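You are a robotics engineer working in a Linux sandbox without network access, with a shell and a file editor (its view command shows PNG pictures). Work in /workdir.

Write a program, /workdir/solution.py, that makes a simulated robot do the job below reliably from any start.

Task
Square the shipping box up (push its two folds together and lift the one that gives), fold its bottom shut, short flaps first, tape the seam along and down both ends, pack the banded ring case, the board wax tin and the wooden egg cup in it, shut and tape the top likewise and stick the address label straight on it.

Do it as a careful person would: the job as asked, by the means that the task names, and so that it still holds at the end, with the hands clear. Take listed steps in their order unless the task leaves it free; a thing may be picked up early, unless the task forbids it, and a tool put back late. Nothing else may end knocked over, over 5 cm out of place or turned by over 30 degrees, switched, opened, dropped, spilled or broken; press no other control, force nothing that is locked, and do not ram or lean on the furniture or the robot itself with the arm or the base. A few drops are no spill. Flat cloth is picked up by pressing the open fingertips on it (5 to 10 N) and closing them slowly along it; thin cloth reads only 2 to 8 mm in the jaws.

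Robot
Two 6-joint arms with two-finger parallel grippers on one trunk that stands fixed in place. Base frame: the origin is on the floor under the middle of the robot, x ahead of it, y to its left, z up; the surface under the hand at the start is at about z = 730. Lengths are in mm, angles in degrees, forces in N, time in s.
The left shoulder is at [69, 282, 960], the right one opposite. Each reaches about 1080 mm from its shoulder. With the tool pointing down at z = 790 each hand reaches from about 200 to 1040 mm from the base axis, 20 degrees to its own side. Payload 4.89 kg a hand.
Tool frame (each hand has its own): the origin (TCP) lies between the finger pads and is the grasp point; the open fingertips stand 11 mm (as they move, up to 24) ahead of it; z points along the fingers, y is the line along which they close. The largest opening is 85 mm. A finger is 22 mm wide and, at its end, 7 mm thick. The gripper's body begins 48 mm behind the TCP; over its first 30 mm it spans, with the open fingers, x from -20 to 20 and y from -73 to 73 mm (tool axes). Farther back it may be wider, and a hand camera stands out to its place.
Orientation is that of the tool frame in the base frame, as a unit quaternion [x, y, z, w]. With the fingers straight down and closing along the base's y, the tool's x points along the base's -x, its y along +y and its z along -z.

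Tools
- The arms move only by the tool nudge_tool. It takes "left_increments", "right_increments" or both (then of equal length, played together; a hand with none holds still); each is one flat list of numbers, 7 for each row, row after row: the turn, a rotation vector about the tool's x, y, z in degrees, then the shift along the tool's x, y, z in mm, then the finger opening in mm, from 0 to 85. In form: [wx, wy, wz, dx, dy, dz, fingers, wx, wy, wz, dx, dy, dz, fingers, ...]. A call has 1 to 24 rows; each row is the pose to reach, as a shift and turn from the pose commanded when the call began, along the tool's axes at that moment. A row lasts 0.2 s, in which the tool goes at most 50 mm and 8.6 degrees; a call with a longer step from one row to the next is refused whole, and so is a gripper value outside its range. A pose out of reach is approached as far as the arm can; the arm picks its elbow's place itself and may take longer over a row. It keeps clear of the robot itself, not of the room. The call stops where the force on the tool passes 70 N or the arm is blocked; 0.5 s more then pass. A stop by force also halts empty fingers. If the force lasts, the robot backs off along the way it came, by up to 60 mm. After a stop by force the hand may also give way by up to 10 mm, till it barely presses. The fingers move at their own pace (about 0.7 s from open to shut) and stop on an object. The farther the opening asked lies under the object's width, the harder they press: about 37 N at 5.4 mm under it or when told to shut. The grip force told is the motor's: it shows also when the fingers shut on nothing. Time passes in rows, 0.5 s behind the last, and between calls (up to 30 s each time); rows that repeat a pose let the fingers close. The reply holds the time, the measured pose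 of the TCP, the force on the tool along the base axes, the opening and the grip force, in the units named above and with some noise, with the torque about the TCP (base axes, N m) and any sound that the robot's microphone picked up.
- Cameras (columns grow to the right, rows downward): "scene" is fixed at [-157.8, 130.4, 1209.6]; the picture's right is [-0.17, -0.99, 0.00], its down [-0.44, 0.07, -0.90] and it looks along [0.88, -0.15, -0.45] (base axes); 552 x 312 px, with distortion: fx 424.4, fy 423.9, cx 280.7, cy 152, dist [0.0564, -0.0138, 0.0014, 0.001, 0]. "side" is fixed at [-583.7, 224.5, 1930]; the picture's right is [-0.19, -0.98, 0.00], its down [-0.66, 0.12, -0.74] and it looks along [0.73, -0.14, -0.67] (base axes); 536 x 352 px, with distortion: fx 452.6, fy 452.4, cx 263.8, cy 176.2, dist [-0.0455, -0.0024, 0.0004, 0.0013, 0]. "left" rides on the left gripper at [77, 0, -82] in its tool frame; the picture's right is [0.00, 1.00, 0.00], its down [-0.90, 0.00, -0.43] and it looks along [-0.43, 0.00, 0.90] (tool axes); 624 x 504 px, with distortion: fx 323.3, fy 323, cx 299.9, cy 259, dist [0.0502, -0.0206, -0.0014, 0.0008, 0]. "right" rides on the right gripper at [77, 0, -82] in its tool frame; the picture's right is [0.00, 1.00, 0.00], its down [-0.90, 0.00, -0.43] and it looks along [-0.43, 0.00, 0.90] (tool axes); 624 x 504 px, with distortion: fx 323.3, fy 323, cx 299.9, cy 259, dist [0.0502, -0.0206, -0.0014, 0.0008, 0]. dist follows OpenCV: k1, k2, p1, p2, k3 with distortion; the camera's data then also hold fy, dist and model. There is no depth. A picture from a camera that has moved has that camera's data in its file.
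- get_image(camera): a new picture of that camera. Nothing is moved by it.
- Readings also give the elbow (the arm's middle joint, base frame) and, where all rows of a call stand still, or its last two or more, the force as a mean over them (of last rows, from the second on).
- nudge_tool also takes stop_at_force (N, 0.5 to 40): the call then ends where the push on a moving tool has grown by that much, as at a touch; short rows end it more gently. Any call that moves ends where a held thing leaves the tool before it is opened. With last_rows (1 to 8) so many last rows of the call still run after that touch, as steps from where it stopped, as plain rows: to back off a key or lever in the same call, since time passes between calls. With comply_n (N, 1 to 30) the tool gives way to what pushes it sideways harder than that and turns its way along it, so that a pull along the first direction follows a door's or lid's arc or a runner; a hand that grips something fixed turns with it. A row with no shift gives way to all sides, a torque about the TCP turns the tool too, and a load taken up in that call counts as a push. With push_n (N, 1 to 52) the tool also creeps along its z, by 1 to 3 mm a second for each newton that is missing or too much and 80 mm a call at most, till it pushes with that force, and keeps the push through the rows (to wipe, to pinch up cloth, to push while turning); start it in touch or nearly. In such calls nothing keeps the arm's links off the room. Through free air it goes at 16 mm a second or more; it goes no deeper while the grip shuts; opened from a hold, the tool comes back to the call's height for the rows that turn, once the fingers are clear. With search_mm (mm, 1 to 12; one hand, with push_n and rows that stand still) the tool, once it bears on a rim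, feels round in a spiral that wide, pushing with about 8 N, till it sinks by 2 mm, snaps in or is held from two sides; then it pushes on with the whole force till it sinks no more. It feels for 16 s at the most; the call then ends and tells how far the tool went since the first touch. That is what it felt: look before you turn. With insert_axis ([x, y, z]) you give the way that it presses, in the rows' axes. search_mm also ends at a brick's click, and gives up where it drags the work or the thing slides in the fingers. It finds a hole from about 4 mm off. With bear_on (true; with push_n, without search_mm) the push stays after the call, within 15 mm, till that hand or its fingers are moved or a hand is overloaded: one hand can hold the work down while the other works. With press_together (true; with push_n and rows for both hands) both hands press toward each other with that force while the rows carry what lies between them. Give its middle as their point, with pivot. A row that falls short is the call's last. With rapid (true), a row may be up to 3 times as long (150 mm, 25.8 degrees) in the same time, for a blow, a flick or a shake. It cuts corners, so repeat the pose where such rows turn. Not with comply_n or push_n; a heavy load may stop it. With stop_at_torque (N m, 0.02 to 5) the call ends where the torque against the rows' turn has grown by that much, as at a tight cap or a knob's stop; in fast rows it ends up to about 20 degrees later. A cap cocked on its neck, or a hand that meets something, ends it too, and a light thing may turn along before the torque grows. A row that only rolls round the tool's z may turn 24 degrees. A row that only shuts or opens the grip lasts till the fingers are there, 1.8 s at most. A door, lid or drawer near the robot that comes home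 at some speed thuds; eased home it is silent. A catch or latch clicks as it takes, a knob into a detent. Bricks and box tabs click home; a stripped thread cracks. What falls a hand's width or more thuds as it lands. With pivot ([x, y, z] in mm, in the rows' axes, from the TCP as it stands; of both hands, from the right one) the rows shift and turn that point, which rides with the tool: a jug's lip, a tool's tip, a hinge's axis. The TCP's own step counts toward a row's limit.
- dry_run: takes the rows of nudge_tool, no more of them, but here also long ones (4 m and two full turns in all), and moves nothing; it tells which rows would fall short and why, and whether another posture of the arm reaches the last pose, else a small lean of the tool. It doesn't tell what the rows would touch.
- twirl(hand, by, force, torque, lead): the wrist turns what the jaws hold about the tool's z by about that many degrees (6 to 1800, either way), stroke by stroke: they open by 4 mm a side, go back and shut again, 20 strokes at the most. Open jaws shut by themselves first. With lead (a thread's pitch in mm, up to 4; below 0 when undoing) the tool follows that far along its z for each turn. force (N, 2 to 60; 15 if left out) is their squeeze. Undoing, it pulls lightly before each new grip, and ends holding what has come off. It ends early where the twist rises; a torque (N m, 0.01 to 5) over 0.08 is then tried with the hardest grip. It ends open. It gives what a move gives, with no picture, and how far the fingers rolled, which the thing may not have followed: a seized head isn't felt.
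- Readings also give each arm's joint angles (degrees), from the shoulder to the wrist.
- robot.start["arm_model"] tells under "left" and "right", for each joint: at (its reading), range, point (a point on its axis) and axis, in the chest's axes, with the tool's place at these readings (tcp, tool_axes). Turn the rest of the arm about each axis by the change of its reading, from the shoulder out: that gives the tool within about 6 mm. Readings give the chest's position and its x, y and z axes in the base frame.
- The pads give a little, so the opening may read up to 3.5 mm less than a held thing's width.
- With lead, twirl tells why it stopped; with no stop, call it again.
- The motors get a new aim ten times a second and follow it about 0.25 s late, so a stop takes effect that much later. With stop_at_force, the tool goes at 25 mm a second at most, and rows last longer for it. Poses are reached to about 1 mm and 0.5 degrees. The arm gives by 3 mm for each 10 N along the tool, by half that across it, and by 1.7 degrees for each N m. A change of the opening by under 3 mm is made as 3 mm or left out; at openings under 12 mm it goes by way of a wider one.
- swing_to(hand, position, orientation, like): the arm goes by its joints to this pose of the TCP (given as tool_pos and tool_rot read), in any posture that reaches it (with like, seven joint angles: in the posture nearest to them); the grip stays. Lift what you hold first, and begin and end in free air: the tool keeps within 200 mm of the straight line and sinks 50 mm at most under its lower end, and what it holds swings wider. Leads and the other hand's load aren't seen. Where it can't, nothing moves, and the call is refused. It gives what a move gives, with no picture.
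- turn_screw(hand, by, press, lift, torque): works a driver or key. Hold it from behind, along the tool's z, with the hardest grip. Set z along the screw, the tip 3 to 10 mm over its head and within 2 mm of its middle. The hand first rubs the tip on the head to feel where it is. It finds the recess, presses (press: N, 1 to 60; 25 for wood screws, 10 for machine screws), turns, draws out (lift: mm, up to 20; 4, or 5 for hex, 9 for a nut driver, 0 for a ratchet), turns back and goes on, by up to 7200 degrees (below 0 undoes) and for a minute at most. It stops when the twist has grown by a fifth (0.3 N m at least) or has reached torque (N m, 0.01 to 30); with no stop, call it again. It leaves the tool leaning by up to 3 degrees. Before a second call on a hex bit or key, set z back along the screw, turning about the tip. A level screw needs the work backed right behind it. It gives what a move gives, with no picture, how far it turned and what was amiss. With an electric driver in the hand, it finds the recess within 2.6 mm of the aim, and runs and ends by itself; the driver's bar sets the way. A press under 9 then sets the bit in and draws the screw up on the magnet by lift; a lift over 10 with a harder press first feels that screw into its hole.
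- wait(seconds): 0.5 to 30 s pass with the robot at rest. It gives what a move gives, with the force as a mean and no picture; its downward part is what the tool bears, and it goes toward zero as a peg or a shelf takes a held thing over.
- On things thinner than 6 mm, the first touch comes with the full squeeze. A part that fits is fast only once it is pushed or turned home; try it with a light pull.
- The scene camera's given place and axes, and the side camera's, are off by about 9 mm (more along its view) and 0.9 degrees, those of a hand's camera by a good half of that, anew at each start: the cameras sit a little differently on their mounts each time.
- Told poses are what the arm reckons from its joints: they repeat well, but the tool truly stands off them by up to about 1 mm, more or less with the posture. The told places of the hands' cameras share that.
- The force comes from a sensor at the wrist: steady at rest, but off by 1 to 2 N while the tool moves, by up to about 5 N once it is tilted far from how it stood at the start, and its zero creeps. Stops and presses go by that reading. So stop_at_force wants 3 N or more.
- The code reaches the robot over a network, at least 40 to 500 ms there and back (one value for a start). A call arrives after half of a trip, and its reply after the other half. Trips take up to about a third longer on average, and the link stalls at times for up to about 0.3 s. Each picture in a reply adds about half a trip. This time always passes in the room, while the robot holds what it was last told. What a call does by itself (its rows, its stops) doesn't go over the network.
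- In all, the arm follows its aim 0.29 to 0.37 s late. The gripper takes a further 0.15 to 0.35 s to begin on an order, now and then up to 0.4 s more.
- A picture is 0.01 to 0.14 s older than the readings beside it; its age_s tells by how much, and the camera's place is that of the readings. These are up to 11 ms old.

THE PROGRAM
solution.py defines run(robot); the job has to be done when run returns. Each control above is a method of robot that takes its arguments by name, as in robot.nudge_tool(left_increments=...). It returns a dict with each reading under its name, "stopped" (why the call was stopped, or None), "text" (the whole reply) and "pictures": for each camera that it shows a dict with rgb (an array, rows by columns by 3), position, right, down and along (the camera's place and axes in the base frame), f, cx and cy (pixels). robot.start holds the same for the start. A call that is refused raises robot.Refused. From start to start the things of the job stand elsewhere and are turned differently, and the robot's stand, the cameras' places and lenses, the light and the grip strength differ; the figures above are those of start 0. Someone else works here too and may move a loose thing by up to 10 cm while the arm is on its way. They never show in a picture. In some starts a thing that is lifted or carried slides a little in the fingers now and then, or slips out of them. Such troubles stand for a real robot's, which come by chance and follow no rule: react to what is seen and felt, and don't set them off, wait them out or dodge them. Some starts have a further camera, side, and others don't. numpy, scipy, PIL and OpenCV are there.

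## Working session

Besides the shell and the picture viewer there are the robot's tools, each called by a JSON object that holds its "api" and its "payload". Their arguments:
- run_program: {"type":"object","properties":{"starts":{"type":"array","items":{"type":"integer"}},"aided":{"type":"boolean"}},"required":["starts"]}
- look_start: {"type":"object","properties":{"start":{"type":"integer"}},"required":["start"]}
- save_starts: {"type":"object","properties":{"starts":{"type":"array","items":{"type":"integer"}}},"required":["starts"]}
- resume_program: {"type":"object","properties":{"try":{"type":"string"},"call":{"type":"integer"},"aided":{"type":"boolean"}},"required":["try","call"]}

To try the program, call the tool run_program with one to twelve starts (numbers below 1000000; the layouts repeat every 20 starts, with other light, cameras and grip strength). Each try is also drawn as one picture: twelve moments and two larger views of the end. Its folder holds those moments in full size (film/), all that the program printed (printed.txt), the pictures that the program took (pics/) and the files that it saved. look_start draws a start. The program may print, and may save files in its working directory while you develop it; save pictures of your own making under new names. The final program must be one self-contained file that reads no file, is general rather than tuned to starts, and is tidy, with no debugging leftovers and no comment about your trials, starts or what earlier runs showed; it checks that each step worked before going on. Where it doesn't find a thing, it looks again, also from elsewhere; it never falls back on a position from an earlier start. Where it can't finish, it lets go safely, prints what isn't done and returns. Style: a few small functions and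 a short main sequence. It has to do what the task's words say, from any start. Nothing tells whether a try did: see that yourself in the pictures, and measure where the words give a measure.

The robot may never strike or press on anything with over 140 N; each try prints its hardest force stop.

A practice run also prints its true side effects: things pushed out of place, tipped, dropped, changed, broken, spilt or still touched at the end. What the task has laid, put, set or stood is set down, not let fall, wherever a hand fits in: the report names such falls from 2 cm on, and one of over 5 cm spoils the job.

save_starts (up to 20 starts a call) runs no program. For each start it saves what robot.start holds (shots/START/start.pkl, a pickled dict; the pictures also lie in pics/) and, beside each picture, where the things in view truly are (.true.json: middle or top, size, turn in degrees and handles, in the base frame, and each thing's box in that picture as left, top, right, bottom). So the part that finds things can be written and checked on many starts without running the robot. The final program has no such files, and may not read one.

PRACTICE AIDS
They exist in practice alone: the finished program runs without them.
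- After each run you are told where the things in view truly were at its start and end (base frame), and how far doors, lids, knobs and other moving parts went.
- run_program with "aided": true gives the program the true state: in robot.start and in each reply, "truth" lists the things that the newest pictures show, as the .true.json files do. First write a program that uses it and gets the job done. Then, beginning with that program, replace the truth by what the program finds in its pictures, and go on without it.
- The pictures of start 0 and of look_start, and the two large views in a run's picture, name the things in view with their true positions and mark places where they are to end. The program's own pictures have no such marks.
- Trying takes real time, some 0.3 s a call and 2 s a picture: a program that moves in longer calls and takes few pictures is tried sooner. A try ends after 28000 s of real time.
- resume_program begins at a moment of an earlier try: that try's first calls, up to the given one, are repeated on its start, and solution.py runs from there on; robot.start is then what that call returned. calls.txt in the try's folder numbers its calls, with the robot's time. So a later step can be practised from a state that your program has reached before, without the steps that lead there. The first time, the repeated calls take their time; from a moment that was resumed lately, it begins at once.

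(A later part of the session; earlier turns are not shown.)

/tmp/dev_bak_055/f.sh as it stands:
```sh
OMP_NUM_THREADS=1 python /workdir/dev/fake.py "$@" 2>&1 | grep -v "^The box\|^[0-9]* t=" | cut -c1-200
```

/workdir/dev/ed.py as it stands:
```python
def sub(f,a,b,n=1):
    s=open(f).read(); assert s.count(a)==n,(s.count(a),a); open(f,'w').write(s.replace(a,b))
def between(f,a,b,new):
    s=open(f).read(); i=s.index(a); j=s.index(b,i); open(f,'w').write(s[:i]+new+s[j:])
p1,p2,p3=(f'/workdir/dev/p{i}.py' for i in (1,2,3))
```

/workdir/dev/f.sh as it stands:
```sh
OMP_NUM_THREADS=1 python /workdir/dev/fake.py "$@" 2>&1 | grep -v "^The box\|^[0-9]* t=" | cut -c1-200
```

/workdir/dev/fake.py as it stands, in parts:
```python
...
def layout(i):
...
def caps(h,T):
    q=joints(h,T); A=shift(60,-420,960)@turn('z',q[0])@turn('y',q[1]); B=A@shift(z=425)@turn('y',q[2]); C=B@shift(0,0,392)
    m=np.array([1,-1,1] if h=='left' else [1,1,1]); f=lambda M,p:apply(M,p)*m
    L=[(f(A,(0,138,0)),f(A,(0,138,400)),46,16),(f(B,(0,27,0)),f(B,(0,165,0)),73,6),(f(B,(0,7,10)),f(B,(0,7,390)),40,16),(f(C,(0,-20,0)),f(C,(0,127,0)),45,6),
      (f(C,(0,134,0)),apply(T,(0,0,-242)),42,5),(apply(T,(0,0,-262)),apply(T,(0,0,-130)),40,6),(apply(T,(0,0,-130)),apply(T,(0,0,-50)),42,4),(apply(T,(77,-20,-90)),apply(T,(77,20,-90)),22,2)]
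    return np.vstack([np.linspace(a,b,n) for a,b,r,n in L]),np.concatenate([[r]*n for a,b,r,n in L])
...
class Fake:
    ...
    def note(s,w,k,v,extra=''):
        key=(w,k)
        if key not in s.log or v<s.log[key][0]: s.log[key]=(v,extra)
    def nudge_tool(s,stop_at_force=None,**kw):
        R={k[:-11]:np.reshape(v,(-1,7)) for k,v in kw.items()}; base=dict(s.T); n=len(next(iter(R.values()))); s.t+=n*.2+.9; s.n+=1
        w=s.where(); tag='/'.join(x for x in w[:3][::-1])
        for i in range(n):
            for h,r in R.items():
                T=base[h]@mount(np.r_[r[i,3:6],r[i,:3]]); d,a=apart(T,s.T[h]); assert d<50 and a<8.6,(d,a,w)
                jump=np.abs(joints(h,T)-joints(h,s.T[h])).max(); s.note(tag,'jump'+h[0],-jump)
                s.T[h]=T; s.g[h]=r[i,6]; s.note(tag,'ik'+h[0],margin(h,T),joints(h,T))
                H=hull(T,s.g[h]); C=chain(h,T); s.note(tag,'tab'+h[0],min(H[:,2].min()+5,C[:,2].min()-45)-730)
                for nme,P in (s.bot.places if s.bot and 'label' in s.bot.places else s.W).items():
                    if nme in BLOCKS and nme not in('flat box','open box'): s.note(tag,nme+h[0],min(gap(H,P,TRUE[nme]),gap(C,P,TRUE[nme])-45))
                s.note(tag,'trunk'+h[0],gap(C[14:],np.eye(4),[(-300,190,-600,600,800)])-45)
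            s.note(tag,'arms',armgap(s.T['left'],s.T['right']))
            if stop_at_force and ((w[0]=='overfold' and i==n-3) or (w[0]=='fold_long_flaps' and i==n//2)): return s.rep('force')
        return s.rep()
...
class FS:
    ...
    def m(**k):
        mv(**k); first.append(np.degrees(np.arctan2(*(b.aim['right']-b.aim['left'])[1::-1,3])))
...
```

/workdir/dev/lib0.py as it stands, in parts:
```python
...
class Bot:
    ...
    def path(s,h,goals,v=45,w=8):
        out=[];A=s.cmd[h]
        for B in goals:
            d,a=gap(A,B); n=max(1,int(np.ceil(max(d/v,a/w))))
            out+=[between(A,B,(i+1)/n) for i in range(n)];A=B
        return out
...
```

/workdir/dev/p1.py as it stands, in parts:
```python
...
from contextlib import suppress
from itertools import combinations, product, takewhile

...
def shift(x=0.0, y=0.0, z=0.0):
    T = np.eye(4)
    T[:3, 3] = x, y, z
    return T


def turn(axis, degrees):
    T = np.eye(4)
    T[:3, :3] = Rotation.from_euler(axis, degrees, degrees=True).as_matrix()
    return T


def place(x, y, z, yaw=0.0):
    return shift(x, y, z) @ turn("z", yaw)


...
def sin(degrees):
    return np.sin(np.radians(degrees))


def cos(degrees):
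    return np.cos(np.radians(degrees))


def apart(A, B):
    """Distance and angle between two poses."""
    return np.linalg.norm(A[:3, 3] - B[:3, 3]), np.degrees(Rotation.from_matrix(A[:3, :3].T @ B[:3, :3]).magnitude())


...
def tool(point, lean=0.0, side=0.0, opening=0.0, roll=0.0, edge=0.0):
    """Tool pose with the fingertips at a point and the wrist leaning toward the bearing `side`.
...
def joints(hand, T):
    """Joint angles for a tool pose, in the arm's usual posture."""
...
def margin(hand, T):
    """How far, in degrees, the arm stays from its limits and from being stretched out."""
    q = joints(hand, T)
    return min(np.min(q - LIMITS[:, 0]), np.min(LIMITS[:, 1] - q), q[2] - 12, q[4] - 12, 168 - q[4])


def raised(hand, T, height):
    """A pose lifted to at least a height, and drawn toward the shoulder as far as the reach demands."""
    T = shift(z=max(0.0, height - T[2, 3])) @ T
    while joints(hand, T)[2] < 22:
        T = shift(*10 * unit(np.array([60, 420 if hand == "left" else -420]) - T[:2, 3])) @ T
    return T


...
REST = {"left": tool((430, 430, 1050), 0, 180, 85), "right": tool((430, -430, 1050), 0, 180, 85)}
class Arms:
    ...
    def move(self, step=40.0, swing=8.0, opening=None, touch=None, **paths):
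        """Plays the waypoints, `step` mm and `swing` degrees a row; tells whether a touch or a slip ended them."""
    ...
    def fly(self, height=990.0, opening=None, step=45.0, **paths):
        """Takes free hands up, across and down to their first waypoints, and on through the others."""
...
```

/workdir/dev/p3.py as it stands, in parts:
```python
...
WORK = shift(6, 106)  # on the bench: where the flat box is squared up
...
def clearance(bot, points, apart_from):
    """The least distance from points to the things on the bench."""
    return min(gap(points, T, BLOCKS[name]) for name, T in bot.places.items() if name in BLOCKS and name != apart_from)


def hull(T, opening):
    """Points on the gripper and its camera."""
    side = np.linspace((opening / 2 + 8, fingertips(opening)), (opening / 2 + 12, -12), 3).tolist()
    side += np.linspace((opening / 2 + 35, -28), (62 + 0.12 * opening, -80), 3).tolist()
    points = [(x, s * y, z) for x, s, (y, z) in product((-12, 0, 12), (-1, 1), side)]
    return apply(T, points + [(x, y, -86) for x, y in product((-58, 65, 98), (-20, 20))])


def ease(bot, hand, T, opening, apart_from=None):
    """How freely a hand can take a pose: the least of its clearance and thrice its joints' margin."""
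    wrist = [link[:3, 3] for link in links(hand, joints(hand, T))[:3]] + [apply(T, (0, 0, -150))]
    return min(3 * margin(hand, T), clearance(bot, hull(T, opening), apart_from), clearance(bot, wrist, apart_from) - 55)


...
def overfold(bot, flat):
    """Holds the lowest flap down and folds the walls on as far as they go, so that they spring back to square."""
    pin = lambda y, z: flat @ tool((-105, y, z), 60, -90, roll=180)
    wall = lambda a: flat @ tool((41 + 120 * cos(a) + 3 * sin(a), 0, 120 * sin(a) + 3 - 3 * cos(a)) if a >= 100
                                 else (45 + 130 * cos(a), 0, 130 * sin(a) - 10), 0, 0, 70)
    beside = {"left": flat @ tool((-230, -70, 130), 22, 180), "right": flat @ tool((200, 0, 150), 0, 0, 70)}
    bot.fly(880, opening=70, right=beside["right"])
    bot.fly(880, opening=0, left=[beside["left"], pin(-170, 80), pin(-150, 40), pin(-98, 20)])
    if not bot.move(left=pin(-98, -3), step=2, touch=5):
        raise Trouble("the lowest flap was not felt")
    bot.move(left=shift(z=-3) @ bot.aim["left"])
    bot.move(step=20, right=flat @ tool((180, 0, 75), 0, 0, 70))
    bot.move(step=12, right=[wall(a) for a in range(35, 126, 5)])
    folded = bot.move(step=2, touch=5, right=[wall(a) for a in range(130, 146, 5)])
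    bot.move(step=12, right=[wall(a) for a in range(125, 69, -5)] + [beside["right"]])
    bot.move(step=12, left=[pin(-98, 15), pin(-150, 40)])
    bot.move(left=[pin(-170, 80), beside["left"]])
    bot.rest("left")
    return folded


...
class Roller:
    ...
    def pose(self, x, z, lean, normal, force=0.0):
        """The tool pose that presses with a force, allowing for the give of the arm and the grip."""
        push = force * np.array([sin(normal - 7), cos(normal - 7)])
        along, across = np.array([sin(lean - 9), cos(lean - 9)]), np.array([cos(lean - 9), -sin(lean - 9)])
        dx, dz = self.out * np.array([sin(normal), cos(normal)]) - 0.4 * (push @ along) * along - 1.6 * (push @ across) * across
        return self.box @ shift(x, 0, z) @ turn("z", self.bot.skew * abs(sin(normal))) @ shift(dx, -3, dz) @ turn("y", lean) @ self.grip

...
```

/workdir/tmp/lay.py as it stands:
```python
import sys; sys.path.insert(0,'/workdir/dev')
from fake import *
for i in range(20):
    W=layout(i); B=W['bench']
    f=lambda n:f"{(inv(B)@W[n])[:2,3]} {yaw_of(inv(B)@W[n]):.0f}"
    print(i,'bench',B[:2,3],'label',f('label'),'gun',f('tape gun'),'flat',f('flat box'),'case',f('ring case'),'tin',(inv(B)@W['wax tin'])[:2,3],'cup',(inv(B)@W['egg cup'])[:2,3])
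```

View /workdir/runs/060_start13/film.png

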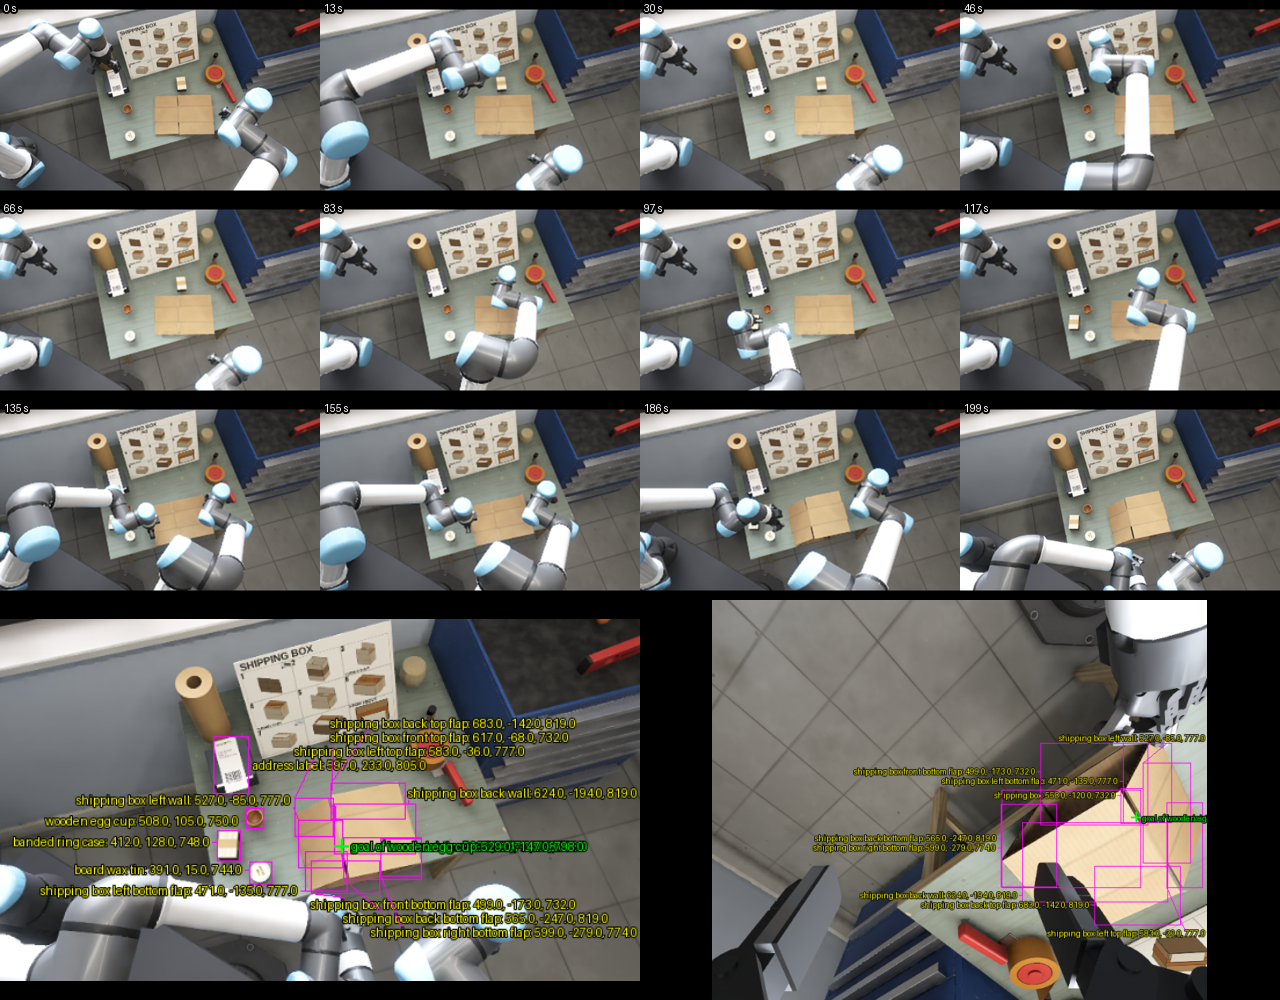

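```bash
cd /workdir; ls runs/060_start13; sed -n 76,90p runs/060_start13/calls.txt | cut -c1-400; cat dev/wrap.py | head -120
```

```text
calls.txt
film
film.png
log.txt
pics
printed.txt
shots.pkl
solution.py
states.txt
76 176.9 s nudge_tool
77 181.0 s nudge_tool
78 182.9 s nudge_tool
79 184.0 s nudge_tool
80 185.3 s nudge_tool
81 186.4 s nudge_tool
82 191.2 s nudge_tool
83 192.3 s nudge_tool
84 193.4 s nudge_tool
85 194.7 s nudge_tool
86 199.1 s nudge_tool


# ================================================================ development wrapper
import sys, pickle, base64, traceback
np.set_printoptions(precision=1, suppress=True, linewidth=200)
class _Spy:
    def __init__(s, r): s.r, s.start, s.Refused, s.n, s.t, s.truth, s.pics = r, r.start, r.Refused, BASECALL, 0, {}, 0; s.last = {k: v for k, v in r.start.items() if k.endswith('_tool_pos')}
    def __getattr__(s, name):
        def call(**kw):
            s.n += 1
            rep = getattr(s.r, name)(**kw); s.t = rep.get('t', s.t)
            if 'truth' in rep:
                T = rep['truth']; new = {t['name']: t for t in (T['things'] if isinstance(T, dict) else T)}
                for k in ('banded ring case', 'board wax tin', 'wooden egg cup', 'red tape gun', 'address label', 'label feeder', 'wrapping paper roll'):
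                    if k in new and k in s.truth and (np.linalg.norm(np.subtract(new[k]['centre'], s.truth[k]['centre'])) > 8 or abs(new[k]['tilt'] - s.truth[k]['tilt']) > 10):
                        log('  TRUE', k, s.truth[k]['centre'], '->', new[k]['centre'], new[k]['yaw'], 'tilt', new[k]['tilt'])
                for k in new:
                    if k in s.truth and 'centre' in new[k] and not k.startswith('shipping box ') and np.linalg.norm(np.subtract(new[k]['centre'], s.truth[k]['centre'])) > 12:
                        d = min(np.linalg.norm(np.subtract(r[h + '_tool_pos'], t[k]['centre'])) for h in HANDS for r, t in ((rep, new), (s.last, s.truth)))
                        if d > (200 if k == 'shipping box' else 110): log('  JUMP', k, s.truth[k]['centre'], '->', new[k]['centre'], new[k]['yaw'], 'hand', round(d), _where())
                s.truth.update(new)
            s.last = {**s.last, **{k: v for k, v in rep.items() if k.endswith('_tool_pos')}}
            f = [np.linalg.norm(rep.get(h + '_wrist_force', 0)) for h in HANDS]
            snd = rep.get('sound') or rep.get('sounds')
            if rep.get('stopped') or max(f) > 33 or snd:
                log(_where(), 'STOP' if rep.get('stopped') else 'force', str(rep.get('stopped'))[:70], np.array(f), snd or '')
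            return rep
        return call
def _where():
    f, out = sys._getframe(2), []
    while f:
        if f.f_code.co_name not in ('call', 'play', 'move', 'run', '_run', '<lambda>', '_match', '<module>', 'wrapped', '<listcomp>', '<genexpr>') and f.f_globals is globals(): out.append(f'{f.f_code.co_name}:{f.f_lineno}')
        f = f.f_back
    return '<'.join(out[:2])
_LOG = open('log.txt', 'w')
def log(*a):
    print(f'[{SPY.n} {SPY.t:.0f}s]', *a, file=_LOG, flush=True)
_m0 = match
def _match(name, shots, guess, reach, skew=0):
    T, s = _m0(name, shots, guess, reach, skew)
    if 'tip_gun' not in _where() or s > .4: log('match', name, f'{s:.2f}', T[:3, 3], f'{yaw_of(T):.1f}', 'off', (inv(guess) @ T)[:2, 3], f'{yaw_of(inv(guess) @ T):.1f}')
    return T, s
match = _match
def _trace(name, result=False):
    f = globals()[name]
    def wrapped(bot, *a, **k):
        log('>', name, *[x for x in a if np.isscalar(x)])
        r = f(bot, *a, **k)
        if result: log('<', name, r)
        return r
    globals()[name] = wrapped
for _n in TRACE: _trace(_n.rstrip('!'), _n.endswith('!'))
_s0 = Bot.shot
def _shot(bot, hand):
    s = _s0(bot, hand)
    KEEP.append(dict(n=SPY.n, where=_where(), hand=hand, pose=bot.pose(hand), width=bot.width(hand), offsets=bot.offsets[hand], alloffsets=bot.offsets, places=dict(bot.places),
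                     picture={**bot.reply['pictures'][hand], 'rgb': cv2.imencode('.png', s.rgb)[1]}, truth=dict(SPY.truth)))
    if SPY.truth and 'shipping box' in SPY.truth:
        b = SPY.truth['shipping box']
        log('  pic', len(KEEP) - 1, 'T', b['centre'], b['yaw'], b['tilt'], ' '.join(f"{''.join(w[0] for w in n.split()[2:])}={v['now']:.0f}" for n, v in sorted(SPY.truth.items()) if 'now' in v and abs(v['now']) > 0.5))
    else: log('  pic', len(KEEP) - 1)
    return s
Bot.shot = _shot
_f0 = Arms.feel
def _feel(bot, hand):
    F = _f0(bot, hand); log('  feel', hand, F, _where().split('<')[0]); return F
Arms.feel = _feel
def tell(bot, tag, B=np.eye(4), cam='scene'):
    bot.reply = bot.robot.wait(seconds=0.5)
    s = f"{tag} " + ' '.join(f"{h[0].upper()}{np.array(bot.reply[h + '_wrist_force']) @ B[:3, :3]}@{(inv(B) @ bot.pose(h))[:3, 3]}" for h in HANDS)
    if cam:
        bot.robot.get_image(camera=cam); b = SPY.truth.get('shipping box', {})
        s += f" T {b.get('centre')} {b.get('yaw')} {b.get('tilt')} " + ' '.join(f"{''.join(w[0] for w in n.split()[2:])}={v['now']:.0f}" for n, v in sorted(SPY.truth.items()) if 'now' in v and abs(v['now']) > 0.5)
    log(s)
_h0 = Arms.holds
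def _holds(bot, hand):
    r = _h0(bot, hand)
    if not r: log('  NOT HELD', hand, bot.load.get(hand), bot.width(hand), bot.opening[hand], _where())
    return r
Arms.holds = _holds
KEEP = []
_run = run
def run(robot):
    global SPY
    SPY = _Spy(robot)
    init = Bot.__init__
    def new(bot, r):
        init(bot, r)
        if STATE: bot.__dict__.update(pickle.loads(base64.b64decode(STATE)))
    Bot.__init__ = new
    def mark(k, name, f):
        def step(bot):
            print(k, SPY.n, base64.b64encode(pickle.dumps({a: v for a, v in bot.__dict__.items() if a not in ('robot', 'reply')})).decode(), file=open('states.txt', 'a'), flush=True)
            log('=====', k, name)
            try: f(bot)
            except Exception as e:
                log('FAILED', repr(e), ' '.join(f'{x.name}:{x.lineno}' for x in traceback.extract_tb(e.__traceback__))); raise
        return name, step
    STEPS[:] = [mark(k, *s) for k, s in enumerate(STEPS)][FIRST:LAST]
    try: _run(SPY)
    finally:
        pickle.dump(KEEP, open('shots.pkl', 'wb')); print(f'calls {SPY.n}, {SPY.t:.0f} s')
```

```bash
cd /workdir; cat > tmp/x2.py <<'E'
def _t(bot):
    flat = place(604.4, -170.5, 730, -48.3)
    pin = lambda y, z: flat @ tool((-105, y, z), 60, -90, roll=180)
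    b = flat @ tool((-230, -70, 130), 22, 180)
    bot.fly(880, opening=70, right=flat @ tool((200, 0, 150), 0, 0, 70))
    bot.fly(880, opening=0, left=b)
    for T in (pin(-170, 80), pin(-150, 40), pin(-98, 20)):
        try: bot.move(left=T)
        except Trouble as e: print(e)
        print(T[:3,3], joints('left',T), bot.reply['text'][:900])
        if apart(T,bot.pose('left'))[0]>5: bot.robot.get_image(camera='scene'); bot.robot.get_image(camera='side')
STEPS=[('t',_t)]
E
python dev/build.py extra tmp/x2.py
```

```text
(no output)
```

{"api": "resume_program", "payload": {"try": "060_start13", "call": 78}}

```text
start 13: the program ran to its end; ended at 204 s after 13 calls; force stops 0; side effects: none; picture: runs/061_start13/film.png
truly, at the start (base frame, mm): shipping box middle [605.0, -118.0, 732.0], turned -59.0 degrees; banded ring case middle [786.0, -78.0, 748.0], turned 35.0 degrees; shipping box inside top [571.0, -138.0, 798.0], turned -59.0 degrees; board wax tin middle [391.0, 15.0, 744.0], turned -123.0 degrees; wooden egg cup middle [508.0, 105.0, 750.0], turned -148.0 degrees; address label middle [597.0, 233.0, 805.0], turned -43.0 degrees; wrapping paper roll middle [690.0, 364.0, 855.0], turned -45.0 degrees; label feeder middle [599.0, 235.0, 767.0], turned -43.0 degrees; shipping box right bottom flap middle [622.0, -293.0, 734.0], turned to -0.0 degrees (shut 90.0, open 0.0); shipping box back bottom flap middle [604.0, -269.0, 740.0], turned to 0.0 degrees (shut 90.0, open 0.0); shipping box back wall middle [672.0, -229.0, 740.0], turned to 178.0 degrees (shut 90.0, open 0.0); shipping box back top flap middle [739.0, -189.0, 740.0], turned to 0.0 degrees (shut 90.0, open 0.0); packing leaflet middle [896.0, 120.0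, 863.0], turned -42.0 degrees; shipping box front bottom flap middle [538.0, -158.0, 732.0], turned to 0.0 degrees (shut 90.0, open 0.0); shipping box left top flap middle [655.0, -53.0, 738.0], turned to 0.0 degrees (shut 90.0, open 0.0); shipping box left bottom flap middle [526.0, -130.0, 738.0], turned to 0.0 degrees (shut 90.0, open 0.0)
truly, at the end (base frame, mm): shipping box middle [563.0, -104.0, 732.0], turned -57.0 degrees; banded ring case middle [412.0, 128.0, 748.0], turned 30.0 degrees; shipping box inside top [530.0, -125.0, 798.0], turned -57.0 degrees; board wax tin middle [391.0, 15.0, 744.0], turned -123.0 degrees; wooden egg cup middle [508.0, 105.0, 750.0], turned -148.0 degrees; address label middle [597.0, 233.0, 805.0], turned -43.0 degrees; shipping box back bottom flap middle [551.0, -230.0, 819.0], turned to 0.0 degrees (shut 90.0, open 0.0); wrapping paper roll middle [690.0, 364.0, 855.0], turned -45.0 degrees; shipping box right bottom flap middle [580.0, -267.0, 774.0], turned to -0.0 degrees (shut 90.0, open 0.0); shipping box back wall middle [617.0, -187.0, 819.0], turned to 140.0 degrees (shut 90.0, open 0.0); label feeder middle [599.0, 235.0, 767.0], turned -43.0 degrees; shipping box left bottom flap middle [475.0, -105.0, 777.0], turned to -0.5 degrees (shut 90.0, open 0.0); shipping box front bottom flap middle [497.0, -147.0, 732.0], turned to 0.0 degrees (shut 90.0, open 0.0)
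truly, parts that move: shipping box right bottom flap turns from 90 (shut) to 0 (open) degrees: -0 at the start, -0 to -0 on the way, -0 at the end; shipping box back bottom flap turns from 90 (shut) to 0 (open) degrees: 0 at the start, 0 to 0 on the way, 0 at the end; shipping box back wall turns from 90 (shut) to 0 (open) degrees: 178 at the start, 108 to 178 on the way, 140 at the end; shipping box back top flap turns from 90 (shut) to 0 (open) degrees: 0 at the start, 0 to 0 on the way, 0 at the end; shipping box front bottom flap turns from 90 (shut) to 0 (open) degrees: 0 at the start, 0 to 0 on the way, 0 at the end; shipping box left top flap turns from 90 (shut) to 0 (open) degrees: 0 at the start, 0 to 0 on the way, 0 at the end; shipping box left bottom flap turns from 90 (shut) to 0 (open) degrees: 0 at the start, -0.5 to 0 on the way, -0.5 at the end; shipping box front top flap turns from 90 (shut) to 0 (open) degrees: 0 at the start, 0 to 0.3 on the way, 0.3 at the end
, 97.0, 1202.0]
left hand out of reach, approached as far as the arm can: row 16 (row 16: the arm would meet the other arm; short by 15.0 mm and 6.0 degrees)
right_tool_pos: [737.4, -320.3, 896.4]
right_tool_rot: [0.913, -0.407, 0.0, -0.002]
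right_wrist_force: [-0.2, -0.7, -1.3]
right_ft_torque: [0.11, -0.04, 0.03]
right_gripper_width: 70.5
right_finger_force: 0.1
right_joint angles: [-3.0, 31.8, 0.0, 86.0, 118.0, 89.8, -134.9]
right_elbow: [284.0, -425.0, 1320.9]
left joints allow a turn about the tool's z of: [120.0, -220.0]
chest position: [-0.0, 0.2, 960.0]
chest axes: [[1.0, 0.0, 0.0], [0.0, 1.
a hand fell short of its pose
[ 406.9 -205.9  782.1] [ 66.2  59.8  65.1  96.7 145.5 -57.1] t: 193.9
left_tool_pos: [398.3, -204.8, 820.9]
left_tool_rot: [0.805, 0.353, 0.449, -0.16]
left_wrist_force: [-0.8, 1.6, -2.3]
left_ft_torque: [-0.01, -0.23, -0.3]
left_gripper_width: 0.0
left_finger_force: 30.3
left_joint angles: [66.2, 55.6, 0.0, 65.4, 93.9, 142.2, -53.1]
left_elbow: [195.0, 95.9, 1200.1]
left hand out of reach, approached as far as the arm can: row 1 (row 1: the arm would meet the other arm; short by 18.0 mm and 3.0 degrees)
right_tool_pos: [737.5, -320.2, 896.4]
right_tool_rot: [0.913, -0.407, 0.0, -0.002]
right_wrist_force: [-0.2, -0.5, -1.4]
right_ft_torque: [0.07, -0.04, 0.02]
right_gripper_width: 70.5
right_finger_force: 0.1
right_joint angles: [-3.0, 31.8, 0.0, 86.0, 117.9, 89.8, -134.9]
right_elbow: [284.0, -425.0, 1320.9]
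left joints allow a turn about the tool's z of: [120.0, -220.0]
chest position: [-0.0, 0.2, 960.0]
chest axes: [[1.0, 0.0, 0.0], [0.0, 1.0, 
[ 445.7 -171.3  762.1] [ 62.5  59.1  71.6 107.7 147.1 -63.1] t: 196.2
left_tool_pos: [445.1, -171.5, 762.4]
left_tool_rot: [0.809, 0.309, 0.468, -0.178]
left_wrist_force: [-1.0, 1.1, -2.2]
left_ft_torque: [0.03, -0.23, -0.28]
left_gripper_width: 0.0
left_finger_force: 30.8
left_joint angles: [62.6, 59.1, 0.0, 71.5, 107.4, 147.1, -62.8]
left_elbow: [221.9, 92.8, 1178.0]
right_tool_pos: [737.5, -320.1, 896.4]
right_tool_rot: [0.913, -0.407, 0.0, -0.002]
right_wrist_force: [-0.3, -0.5, -1.6]
right_ft_torque: [0.07, -0.05, 0.02]
right_gripper_width: 70.5
right_finger_force: 0.0
right_joint angles: [-3.0, 31.8, 0.0, 86.0, 117.9, 89.8, -134.9]
right_elbow: [284.0, -425.0, 1320.9]
left joints allow a turn about the tool's z of: [110.0, -230.0]
chest position: [-0.0, 0.2, 960.0]
chest axes: [[1.0, 0.0, 0.0], [0.0, 1.0, 0.0], [0.0, 0.0, 1.0]]
The box is packed, taped and labelled.
calls 13, 204 s
```

```bash
cd /workdir; cat > tmp/g1.py <<'E'
import sys; sys.argv=['x']; __name__='x'
exec(open('/workdir/dev/fake.py').read())
flat = place(604.4, -170.5, 730, -48.3)
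R=flat @ tool((200, 0, 150), 0, 0, 70)
def det(L,R):
    (A,a),(B,b)=caps('left',L),caps('right',R); D=(np.linalg.norm(A[:,None]-B,axis=-1)-a[:,None]-b); i,j=np.unravel_index(D.argmin(),D.shape); return round(D.min()),i,A[i],j,B[j]
pin = lambda y, z,side=-90,lean=60: flat @ tool((-105, y, z), lean, side, roll=180)
for y,z in ((-170,80),(-150,40),(-98,20),(-98,0)): print(y,z,det(pin(y,z),R), caps('left',pin(y,z))[0][[43,48,54]])
L=shift(398.3,-204.8,820.9); L[:3,:3]=Rotation.from_quat([0.805, 0.353, 0.449, -0.16]).as_matrix(); print('reached',det(L,R))
for i in range(20): print(i,layout(i)['bench'][:2,3],end='; ')
print()
for side in (-90,-100,-110,-120):
  for lean in (60,50):
    print(side,lean,[ (det(pin(y,z,side,lean),R)[0],round(margin('left',pin(y,z,side,lean)))) for y,z in ((-170,80),(-150,40),(-98,20))])
E
python tmp/g1.py; grep -h "left hand" runs/061*/printed.txt; head -c 900 runs/061*/printed.txt
```

```text
-170 80 (10, np.int64(44), array([ 202., -278.,  993.]), np.int64(4), array([ 123., -285., 1051.])) [[ 209. -276.  993.]
 [ 235. -359.  943.]
 [ 308. -294.  887.]]
-150 40 (45, np.int64(44), array([ 215., -265.,  950.]), np.int64(3), array([ 109., -284., 1028.])) [[ 221. -262.  950.]
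 [ 250. -345.  903.]
 [ 323. -281.  847.]]
-98 20 (93, np.int64(44), array([ 247., -229.,  922.]), np.int64(2), array([  95., -284., 1005.])) [[ 253. -226.  922.]
 [ 289. -311.  883.]
 [ 362. -246.  827.]]
-98 0 (103, np.int64(44), array([ 247., -229.,  902.]), np.int64(2), array([  95., -284., 1005.])) [[ 253. -226.  902.]
 [ 289. -311.  863.]
 [ 362. -246.  807.]]
reached (20, np.int64(44), array([ 215., -262.,  999.]), np.int64(4), array([ 123., -285., 1051.]))
0 [ 559. -204.]; 1 [ 594. -168.]; 2 [ 594. -310.]; 3 [ 630. -133.]; 4 [ 594. -310.]; 5 [ 630. -274.]; 6 [ 594. -168.]; 7 [ 630. -204.]; 8 [ 594. -168.]; 9 [ 559. -204.]; 10 [ 700. -204.]; 11 [ 559. -274.]; 12 [ 559. -204.]; 13 [ 524. -239.]; 14 [ 630. -204.]; 15 [ 523. -310.]; 16 [ 665. -239.]; 17 [ 559. -204.]; 18 [ 559. -204.]; 19 [ 594. -168.]; 
-90 60 [(10, 23), (45, 23), (93, 21)]
-90 50 [(15, 31), (51, 31), (101, 30)]
-100 60 [(11, 20), (46, 19), (100, 18)]
-100 50 [(19, 29), (55, 28), (105, 28)]
-110 60 [(12, 18), (45, 18), (92, 18)]
-110 50 [(13, 28), (47, 28), (96, 29)]
-120 60 [(6, 19), (42, 20), (95, 22)]
-120 50 [(10, 30), (46, 30), (100, 31)]
left hand out of reach, approached as far as the arm can: row 16 (row 16: the arm would meet the other arm; short by 15.0 mm and 6.0 degrees)
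left hand out of reach, approached as far as the arm can: row 1 (row 1: the arm would meet the other arm; short by 18.0 mm and 3.0 degrees)
a hand fell short of its pose
[ 392.  -219.2  822.1] [ 67.6  57.7  61.9  89.8 144.8 -54.9] t: 192.1
left_tool_pos: [397.4, -205.5, 825.0]
left_tool_rot: [0.804, 0.358, 0.448, -0.158]
left_wrist_force: [-1.0, 1.8, -2.5]
left_ft_torque: [0.02, -0.25, -0.33]
left_gripper_width: 0.0
left_finger_force: 30.8
left_joint angles: [66.2, 55.3, 0.0, 65.1, 93.1, 142.0, -52.3]
left_elbow: [194.0, 97.0, 1202.0]
left hand out of reach, approached as far as the arm can: row 16 (row 16: the arm would meet the other arm; short by 15.0 mm and 6.0 degrees)
right_tool_pos: [737.4, -320.3, 896.4]
right_tool_rot: [0.913, -0.407, 0.0, -0.002]
right_wrist_force: [-0.2, -0.7, -1.3]
right_ft_torque: [0.11, -0.04, 0.03]
right_gripper_width: 70.5
right_finger_force: 0.1
right_joint angles: [-3.0, 31.8, 0.0, 86.0, 118.0, 89.8, -134.9]
right_elbow: [284.0, -425.0, 1320.9]
left joints allow a turn about the tool's z of
```

```bash
cd /workdir; cat > tmp/g1.py <<'E'
import sys; sys.argv=['x']; __name__='x'
exec(open('/workdir/dev/fake.py').read())
def sh(h,T):
    P,r=caps(h,T); S=np.array([69,-282 if h=='left' else 282,960]); return (np.linalg.norm(P-S,axis=1)-r).min()-111
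B=sorted({tuple(np.round(layout(i)['bench'][:2,3])) for i in range(20)})+[(488,-275),(559,-345),(665,-168)]
for side,lean,y0 in ((-90,60,-170),(-90,60,-150),(-90,60,-135),(-80,60,-170),(-80,60,-150),(-70,60,-150),(-80,55,-150),(-90,55,-150),(-90,50,-150),(-110,60,-150)):
    out=[]
    for b in B:
        s=[];m=[]
        for dx,a in product((-8,8),(-5,0,5)):
            flat=place(b[0]+dx,b[1],730,-45)@WORK@turn('z',a)
            for y,z in ((y0,80),(max(y0,-150),40),(-98,20),(-98,0)):
                T=flat@tool((-105,y,z),lean,side,roll=180); s.append(sh('left',T)); m.append(margin('left',T))
        out.append(f'{min(s):.0f}/{min(m):.0f}')
    print(side,lean,y0,*out)
print(B)
E
python tmp/g1.py
```

```text
-90 60 -170 -16/-12 -28/20 2/5 6/19 40/-12 45/18 63/-12 64/18 87/18 91/9 124/18 -54/13 28/-12 102/18
-90 60 -150 -12/-12 -17/20 12/14 22/19 49/-12 62/18 75/-4 80/18 104/18 105/16 134/18 -50/21 31/-12 118/18
-90 60 -135 -5/-4 -5/20 22/19 34/19 57/-12 75/18 84/6 91/18 116/18 116/18 142/18 -41/21 37/-12 130/18
-80 60 -170 30/-12 5/6 42/-12 31/22 66/-12 64/21 72/-12 92/10 101/19 82/-12 95/-12 -14/-12 57/-12 124/19
-80 60 -150 30/-12 10/15 47/-12 41/22 67/-12 77/21 75/-12 104/17 117/19 85/-12 103/-12 -14/-12 63/-12 138/19
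-70 60 -150 63/-12 48/-12 68/-12 75/7 69/-12 106/21 77/-12 88/-12 142/23 90/-12 104/-12 30/-12 64/-12 114/-1
-80 55 -150 29/-12 15/23 49/-12 48/26 68/-12 85/25 77/-12 110/23 125/24 89/-12 118/5 -12/6 64/-12 145/24
-90 55 -150 -9/1 -8/24 19/20 31/24 54/-12 73/23 82/8 90/23 114/23 115/21 147/23 -44/26 33/-12 128/23
-90 50 -150 -2/11 4/29 28/25 43/28 61/-12 84/28 91/14 100/28 125/28 124/24 160/28 -33/30 38/-12 140/28
-110 60 -150 -51/18 -39/18 -14/18 3/18 10/18 46/18 48/18 65/18 91/18 86/18 126/18 -73/18 -26/18 106/18
[(np.float64(523.0), np.float64(-310.0)), (np.float64(524.0), np.float64(-239.0)), (np.float64(559.0), np.float64(-274.0)), (np.float64(559.0), np.float64(-204.0)), (np.float64(594.0), np.float64(-310.0)), (np.float64(594.0), np.float64(-168.0)), (np.float64(630.0), np.float64(-274.0)), (np.float64(630.0), np.float64(-204.0)), (np.float64(630.0), np.float64(-133.0)), (np.float64(665.0), np.float64(-239.0)), (np.float64(700.0), np.float64(-204.0)), (488, -275), (559, -345), (665, -168)]
```

```bash
cd /workdir; python - <<'E'
import sys; sys.path.insert(0,'/workdir/dev')
from ed import *
sub(p3,'''    return min(3 * margin(hand, T), clearance(bot, hull(T, opening), apart_from), clearance(bot, wrist, apart_from) - 55)
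''','''    shoulder = (69, -282 if hand == "left" else 282, 960)
    return min(3 * margin(hand, T), clearance(bot, hull(T, opening), apart_from), clearance(bot, wrist, apart_from) - 55,
               np.linalg.norm(np.subtract(wrist, shoulder), axis=1).min() - 155)
''')
between(p3,'    pin = lambda y, z: flat @ tool((-105, y, z), 60','    wall = lambda a:','''    pin_from = lambda side, y, z: flat @ tool((-105, y, z), 60, side, roll=180)
    room = lambda side: min(25, *(ease(bot, "left", pin_from(side, y, z), 0, "flat box") for y, z in ((-155, 80), (-140, 40))))
    pin = partial(pin_from, max((-90, -85, -95, -80, -100, -75, -105, -70, -110), key=room))
''')
sub(p3,'flat @ tool((-230, -70, 130), 22, 180)','flat @ tool((-230, -100, 130), 22, 180)')
sub(p3,'pin(-170, 80)','pin(-155, 80)',2)
sub(p3,'pin(-150, 40)','pin(-140, 40)',2)
sub(p1,'from itertools','from functools import partial\nfrom itertools')
E
cat > tmp/g1.py <<'E'
import sys; sys.argv=['x']; __name__='x'
exec(open('/workdir/dev/fake.py').read())
def sh(h,T):
    P,r=caps(h,T); S=np.array([69,-282 if h=='left' else 282,960]); return (np.linalg.norm(P-S,axis=1)-r).min()-111
B=sorted({tuple(np.round(layout(i)['bench'][:2,3])) for i in range(20)})+[(488,-275),(559,-345),(665,-168)]
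class b0: pass
for b in B:
    out=[]
    for dx,a in product((-8,8),(-14,-5,0,5)):
        b0.places={'bench':place(b[0],b[1],730,-45)}
        flat=place(b[0]+dx,b[1],730,-45)@WORK@turn('z',a)
        pin_from = lambda side, y, z: flat @ tool((-105, y, z), 60, side, roll=180)
        room = lambda side: min(25, *(ease(b0, "left", pin_from(side, y, z), 0, "flat box") for y, z in ((-155, 80), (-140, 40))))
        side=max((-90, -85, -95, -80, -100, -75, -105, -70, -110), key=room)
        Ts=[pin_from(side,y,z) for y,z in ((-155,80),(-140,40),(-98,20),(-98,0))]
        out.append(f"{side}:{min(sh('left',T) for T in Ts):.0f}/{min(margin('left',T) for T in Ts):.0f}")
    print(np.array(b),*out)
E
python tmp/g1.py
python - <<'E'
s=open('/workdir/dev/fake.py').read()
s=s.replace("                s.note(tag,'trunk'+h[0]","                P_,r_=caps(h,T); s.note(tag,'shoulder'+h[0],(np.linalg.norm(P_-[69,-282 if h=='left' else 282,960],axis=1)-r_).min()-111)\n                s.note(tag,'trunk'+h[0]")
open('/workdir/dev/fake.py','w').write(s)
E
sh dev/f.sh 13 15 4 11 10 3 2 0
```

```text
[ 523. -310.] -70:25/26 -80:33/17 -90:19/19 -95:28/9 -70:38/25 -80:46/15 -90:32/18 -95:41/7
[ 524. -239.] -70:14/25 -75:32/27 -80:38/27 -85:44/25 -70:28/24 -75:45/27 -85:31/24 -90:37/25
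[ 559. -274.] -75:28/22 -85:29/22 -90:35/22 -90:64/14 -75:41/21 -85:42/21 -90:48/22 -90:78/12
[ 559. -204.] -90:14/18 -85:28/21 -90:28/21 -90:47/23 -90:30/18 -90:31/19 -90:41/21 -90:61/23
[ 594. -310.] -85:28/19 -90:47/20 -90:75/11 -100:63/16 -90:31/18 -90:61/19 -90:89/9 -100:76/14
[ 594. -168.] -90:57/18 -90:58/18 -90:62/20 -90:76/22 -90:72/18 -90:70/18 -90:75/19 -90:90/21
[ 630. -274.] -90:54/18 -90:72/19 -90:94/20 -95:102/18 -90:68/18 -90:86/19 -90:108/20 -95:103/15
[ 630. -204.] -90:79/18 -90:76/18 -90:88/19 -90:108/21 -90:91/18 -90:89/18 -90:102/19 -90:122/21
[ 630. -133.] -90:103/18 -90:99/18 -90:101/19 -90:111/20 -90:118/18 -90:111/18 -90:113/18 -90:124/20
[ 665. -239.] -90:93/18 -90:102/18 -90:119/19 -90:116/18 -90:107/18 -90:116/18 -90:133/19 -90:114/15
[ 700. -204.] -90:134/18 -90:136/18 -90:149/19 -90:142/20 -90:147/19 -90:150/18 -90:163/18 -90:139/20
[ 488 -275] -70:-12/27 -70:33/18 -75:41/7 -85:28/8 -70:0/26 -70:47/16 -80:32/18 -85:41/6
[ 559 -345] -75:45/20 -90:32/19 -95:42/8 -105:30/13 -80:36/21 -90:44/17 -100:32/19 -105:42/11
[ 665 -168] -90:122/18 -90:114/18 -90:121/19 -90:138/20 -90:134/19 -90:127/18 -90:135/18 -90:152/20
mapstar/square_up/overfold                        tabl        n=8 worst -8 @4  [13, 15, 4, 11, 10, 3, 2, 0]
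tip_over/carry/take_box                           trunkl      n=1 worst 19 @15  [15]
square_up/overfold/fly                            arms        n=1 worst 13 @10  [10]
mapstar/square_up/overfold                        arms        n=1 worst 13 @10  [10]
park/park/pick                                    tape gunr   n=1 worst 0 @2  [2]
pick/grasp/jaws                                   tape gunr   n=1 worst 0 @2  [2]
```

```bash
cd /workdir; cat > tmp/g1.py <<'E'
import sys; sys.argv=['x']; __name__='x'
exec(open('/workdir/dev/fake.py').read())
def det(L,R):
    (A,a),(B,b)=caps('left',L),caps('right',R); D=(np.linalg.norm(A[:,None]-B,axis=-1)-a[:,None]-b); i,j=np.unravel_index(D.argmin(),D.shape); return f'{D.min():.0f}({i},{j})'
for b in ((700,-204),(665,-239),(630,-133)):
 for a in (-5,0,5):
  flat=place(*b,730,-45)@WORK@turn('z',a)
  pin = lambda y, z,side=-90,lean=60: flat @ tool((-105, y, z), lean, side, roll=180)
  wall = lambda a: flat @ tool((41 + 120 * cos(a) + 3 * sin(a), 0, 120 * sin(a) + 3 - 3 * cos(a)) if a >= 100 else (45 + 130 * cos(a), 0, 130 * sin(a) - 10), 0, 0, 70)
  R=flat @ tool((200, 0, 150), 0, 0, 70)
  for by,y0 in ((-70,-170),(-100,-155)):
    Bs=flat @ tool((-230, by, 130), 22, 180)
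    print(b,a,by,[det(between('left',Bs,pin(y0,80),s),R) for s in (0,.5,.75,1)],det(pin(-140,40),R),'wall',[det(pin(-98,0),wall(x)) for x in (35,90,120,140)])
E
python tmp/g1.py
```

```text
(700, -204) -5 -70 ['237(48,21)', '68(49,21)', '51(49,21)', '77(44,9)'] 129(44,9) wall ['178(21,8)', '150(60,58)', '116(60,58)', '100(60,58)']
(700, -204) -5 -100 ['214(48,21)', '61(49,21)', '52(49,21)', '87(44,9)'] 129(44,9) wall ['178(21,8)', '150(60,58)', '116(60,58)', '100(60,58)']
(700, -204) 0 -70 ['199(48,21)', '30(49,21)', '31(49,20)', '52(44,10)'] 103(44,10) wall ['169(21,8)', '147(21,9)', '116(60,58)', '100(60,58)']
(700, -204) 0 -100 ['174(48,21)', '21(49,21)', '31(49,21)', '60(44,11)'] 103(44,10) wall ['169(21,8)', '147(21,9)', '116(60,58)', '100(60,58)']
(700, -204) 5 -70 ['160(48,21)', '-5(49,21)', '-9(43,21)', '33(43,12)'] 78(43,12) wall ['149(31,21)', '141(21,9)', '116(60,58)', '100(60,58)']
(700, -204) 5 -100 ['135(48,21)', '-17(49,21)', '-5(43,21)', '37(43,12)'] 78(43,12) wall ['149(31,21)', '141(21,9)', '116(60,58)', '100(60,58)']
(665, -239) -5 -70 ['228(49,21)', '78(49,21)', '91(49,21)', '70(44,7)'] 120(44,7) wall ['176(21,7)', '150(60,58)', '116(60,58)', '100(60,58)']
(665, -239) -5 -100 ['206(49,21)', '73(49,21)', '92(49,21)', '80(44,8)'] 120(44,7) wall ['176(21,7)', '150(60,58)', '116(60,58)', '100(60,58)']
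(665, -239) 0 -70 ['192(49,21)', '49(49,21)', '67(44,11)', '62(44,9)'] 108(44,8) wall ['165(21,6)', '148(21,8)', '116(60,58)', '100(60,58)']
(665, -239) 0 -100 ['169(49,21)', '43(49,21)', '69(44,11)', '69(44,9)'] 108(44,8) wall ['165(21,6)', '148(21,8)', '116(60,58)', '100(60,58)']
(665, -239) 5 -70 ['154(49,21)', '30(49,21)', '44(43,21)', '64(43,10)'] 103(43,10) wall ['152(21,6)', '141(21,7)', '116(60,58)', '100(60,58)']
(665, -239) 5 -100 ['131(49,21)', '21(49,21)', '46(43,21)', '67(43,10)'] 103(43,10) wall ['152(21,6)', '141(21,7)', '116(60,58)', '100(60,58)']
(630, -133) -5 -70 ['291(48,21)', '132(49,21)', '113(49,21)', '103(45,7)'] 151(49,7) wall ['175(21,21)', '128(21,21)', '106(21,21)', '93(21,21)']
(630, -133) -5 -100 ['269(48,21)', '127(49,21)', '115(49,21)', '113(49,8)'] 151(49,7) wall ['175(21,21)', '128(21,21)', '106(21,21)', '93(21,21)']
(630, -133) 0 -70 ['255(48,21)', '98(49,21)', '93(49,21)', '79(44,8)'] 130(44,7) wall ['173(21,21)', '127(21,21)', '106(21,21)', '94(21,21)']
(630, -133) 0 -100 ['232(48,21)', '91(49,21)', '94(49,21)', '90(44,8)'] 130(44,7) wall ['173(21,21)', '127(21,21)', '106(21,21)', '94(21,21)']
(630, -133) 5 -70 ['218(48,21)', '64(49,21)', '77(43,21)', '62(44,9)'] 112(44,9) wall ['168(20,21)', '124(21,21)', '106(21,21)', '95(21,21)']
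(630, -133) 5 -100 ['195(48,21)', '56(49,21)', '78(49,21)', '71(44,9)'] 112(44,9) wall ['168(20,21)', '124(21,21)', '106(21,21)', '95(21,21)']
```

```bash
cd /workdir; cat > tmp/g1.py <<'E'
import sys; sys.argv=['x']; __name__='x'
exec(open('/workdir/dev/fake.py').read())
def det(L,R):
    (A,a),(B,b)=caps('left',L),caps('right',R); D=(np.linalg.norm(A[:,None]-B,axis=-1)-a[:,None]-b); i,j=np.unravel_index(D.argmin(),D.shape); return D.min()
for b in ((700,-204),(665,-239),(630,-133),(594,-310),(524,-239),(523,-310)):
 for a in (-5,0,6):
  flat=place(*b,730,-45)@WORK@turn('z',a)
  pin = lambda y, z,side=-90,lean=60: flat @ tool((-105, y, z), lean, side, roll=180)
  Bs=flat @ tool((-230, -100, 130), 22, 180)
  R0=flat @ tool((200, 0, 150), 0, 0, 70)
  out=[]
  for R in (R0,raised('right',R0,1000),REST['right'],flat @ tool((200, -100, 200), 0, 0, 70),flat @ tool((180, -60, 270), 0, 0, 70)):
    out.append(round(min(det(between('left',Bs,pin(-155,80),s),R) for s in np.linspace(0,1,9))))
  print(b,a,out, round(min(det(pin(-98,0),between('right',REST['right'],raised('right',R0,990),s)) for s in np.linspace(0,1,9))))
E
python tmp/g1.py
```

```text
(700, -204) -5 [45, 44, 116, 142, 138] 187
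(700, -204) 0 [12, 47, 91, 128, 114] 171
(700, -204) 6 [-24, 26, 70, 97, 78] 161
(665, -239) -5 [72, 87, 90, 117, 118] 175
(665, -239) 0 [43, 54, 66, 112, 115] 170
(665, -239) 6 [12, 17, 37, 109, 102] 154
(630, -133) -5 [111, 123, 140, 148, 148] 186
(630, -133) 0 [82, 96, 137, 131, 131] 185
(630, -133) 6 [50, 59, 121, 119, 119] 172
(594, -310) -5 [49, 59, 56, 62, 71] 117
(594, -310) 0 [52, 67, 21, 79, 90] 129
(594, -310) 6 [45, 62, -8, 83, 93] 135
(524, -239) -5 [21, 28, 15, 25, 34] 73
(524, -239) 0 [25, 34, 27, 32, 43] 70
(524, -239) 6 [37, 52, 58, 55, 67] 80
(523, -310) -5 [12, 19, 16, 12, 24] 54
(523, -310) 0 [24, 38, 49, 37, 50] 67
(523, -310) 6 [30, 48, 21, 55, 68] 94
```

```bash
cd /workdir; python - <<'E'
import sys; sys.path.insert(0,'/workdir/dev')
from ed import *
sub(p3,'"right": flat @ tool((200, 0, 150), 0, 0, 70)}','"right": flat @ tool((180, -60, 270), 0, 0, 70)}')
sub(p3,'''    bot.move(step=12, right=[wall(a) for a in range(125, 69, -5)] + [beside["right"]])
''','''    bot.move(step=12, right=[wall(a) for a in range(125, 69, -5)] + [flat @ tool((160, 0, 150), 0, 0, 70)])
    bot.move(right=beside["right"])
''')
E
sh dev/f.sh 13 15 4 11 10 3 16 110 210 310 410; grep -n "43 81s" -B14 -A16 runs/060_start19/log.txt | cut -c1-200
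```

```text
mapstar/square_up/overfold                        tabl        n=11 worst -8 @4  [13, 15, 4, 11, 10, 3, 16, 110]
tip_over/carry/take_box                           trunkl      n=2 worst 15 @110  [15, 110]
turn_flat/turn_flat/m                             ikl         n=1 worst -3 @16 [  24.   81.    9.   90.   90. -111.] [16]
pack/put/fly                                      ikl         n=1 worst -3 @210 [ 43.  68.   9.  55.  98. -54.] [210]
mapstar/pack/put                                  ikl         n=1 worst -3 @210 [ 43.  68.   9.  55.  98. -54.] [210]
13-[30 49s] match tape gun 0.61 [ 977.5 -171.   730. ] 52.1 off [22.1  4.1] -2.6
14-[30 49s] match ring case 0.68 [ 785.2 -280.3  730. ] -22.6 off [ 214.5 -152.5] 22.7
15-[30 49s] match wax tin 0.76 [450.7 135.  730. ] -45.3 off [-316.  -98.] 0.0
16-[30 49s] match egg cup 0.68 [729.9 128.7 730. ] -45.3 off [-115.   96.] 0.0
17-[30 49s] ===== 1 square the box up
18-[33 63s]   pic 8 T [604.0, 27.0, 732.0] -49.0 0 bw=178 lw=2 rw=2
19-[33 63s] match flat box 0.63 [646.8 -20.8 730. ] -48.8 off [-0.7  1.3] 0.0
20-[33 63s] > park ring case
21-[33 63s] > pick ring case
22-[36 71s]   pic 9 T [604.0, 27.0, 732.0] -49.0 0 bw=178 lw=2 rw=2
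23-[36 71s] match ring case 0.75 [ 785.1 -281.9  730. ] -22.6 off [ 0.5 -1.5] 0.0
24-[37 73s]   TRUE banded ring case [787.0, -282.0, 748.0] -> [811.0, -325.0, 748.0] 156.0 tilt 0
25-[38 75s]   TRUE banded ring case [811.0, -325.0, 748.0] -> [821.0, -342.0, 748.0] 156.0 tilt 0
26-[39 77s]   NOT HELD right 50 45.9 46 grasp:192<pick:620
27:[43 81s]   pic 10 T [604.0, 27.0, 732.0] -49.0 0 bw=178 lw=2 rw=2
28:[43 81s] match ring case 0.68 [ 819.5 -341.1  730. ] -23.9 off [ 54.5 -41.5] -1.3
29-[46 84s]   pic 11 T [604.0, 27.0, 732.0] -49.0 0 bw=178 lw=2 rw=2
30-[46 84s] match ring case 0.77 [ 819.7 -341.8  730. ] -23.9 off [ 0.5 -0.5] 0.0
31-[50 93s]   TRUE banded ring case [821.0, -343.0, 749.0] -> [821.0, -343.0, 808.0] 156.0 tilt 0
32-[50 93s] > put right 880 35
33-[51 94s]   TRUE banded ring case [821.0, -343.0, 808.0] -> [821.0, -343.0, 853.0] 156.0 tilt 0
34-[52 96s]   TRUE banded ring case [821.0, -343.0, 853.0] -> [822.0, -313.0, 784.0] 150.0 tilt 0
35-[53 98s]   TRUE banded ring case [822.0, -313.0, 784.0] -> [821.0, -313.0, 749.0] 150.0 tilt 0
36-[55 101s] < put True
37-[57 102s]   pic 12 T [604.0, 27.0, 732.0] -49.0 0 bw=178 lw=2 rw=2
38-[57 102s] match ring case 0.76 [ 820.  -312.1  730. ] 150.0 off [-1.5  0.5] -0.0
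39-[60 106s]   pic 13 T [604.0, 27.0, 732.0] -49.0 0 bw=178 lw=2 rw=2
40-[60 106s] match flat box 0.63 [645.1 -21.4 730. ] -48.5 off [-0.7 -1.7] 0.3
41-[60 106s] > drag_flat
42-[67 121s]   pic 14 T [632.0, -43.0, 732.0] -49.0 0 bw=178 lw=2 rw=2
43-[67 121s] match flat box 0.62 [673.1 -91.6 730. ] -49.1 off [-4.7  4.3] -0.6
44-[67 121s] > raise_fold 30
```

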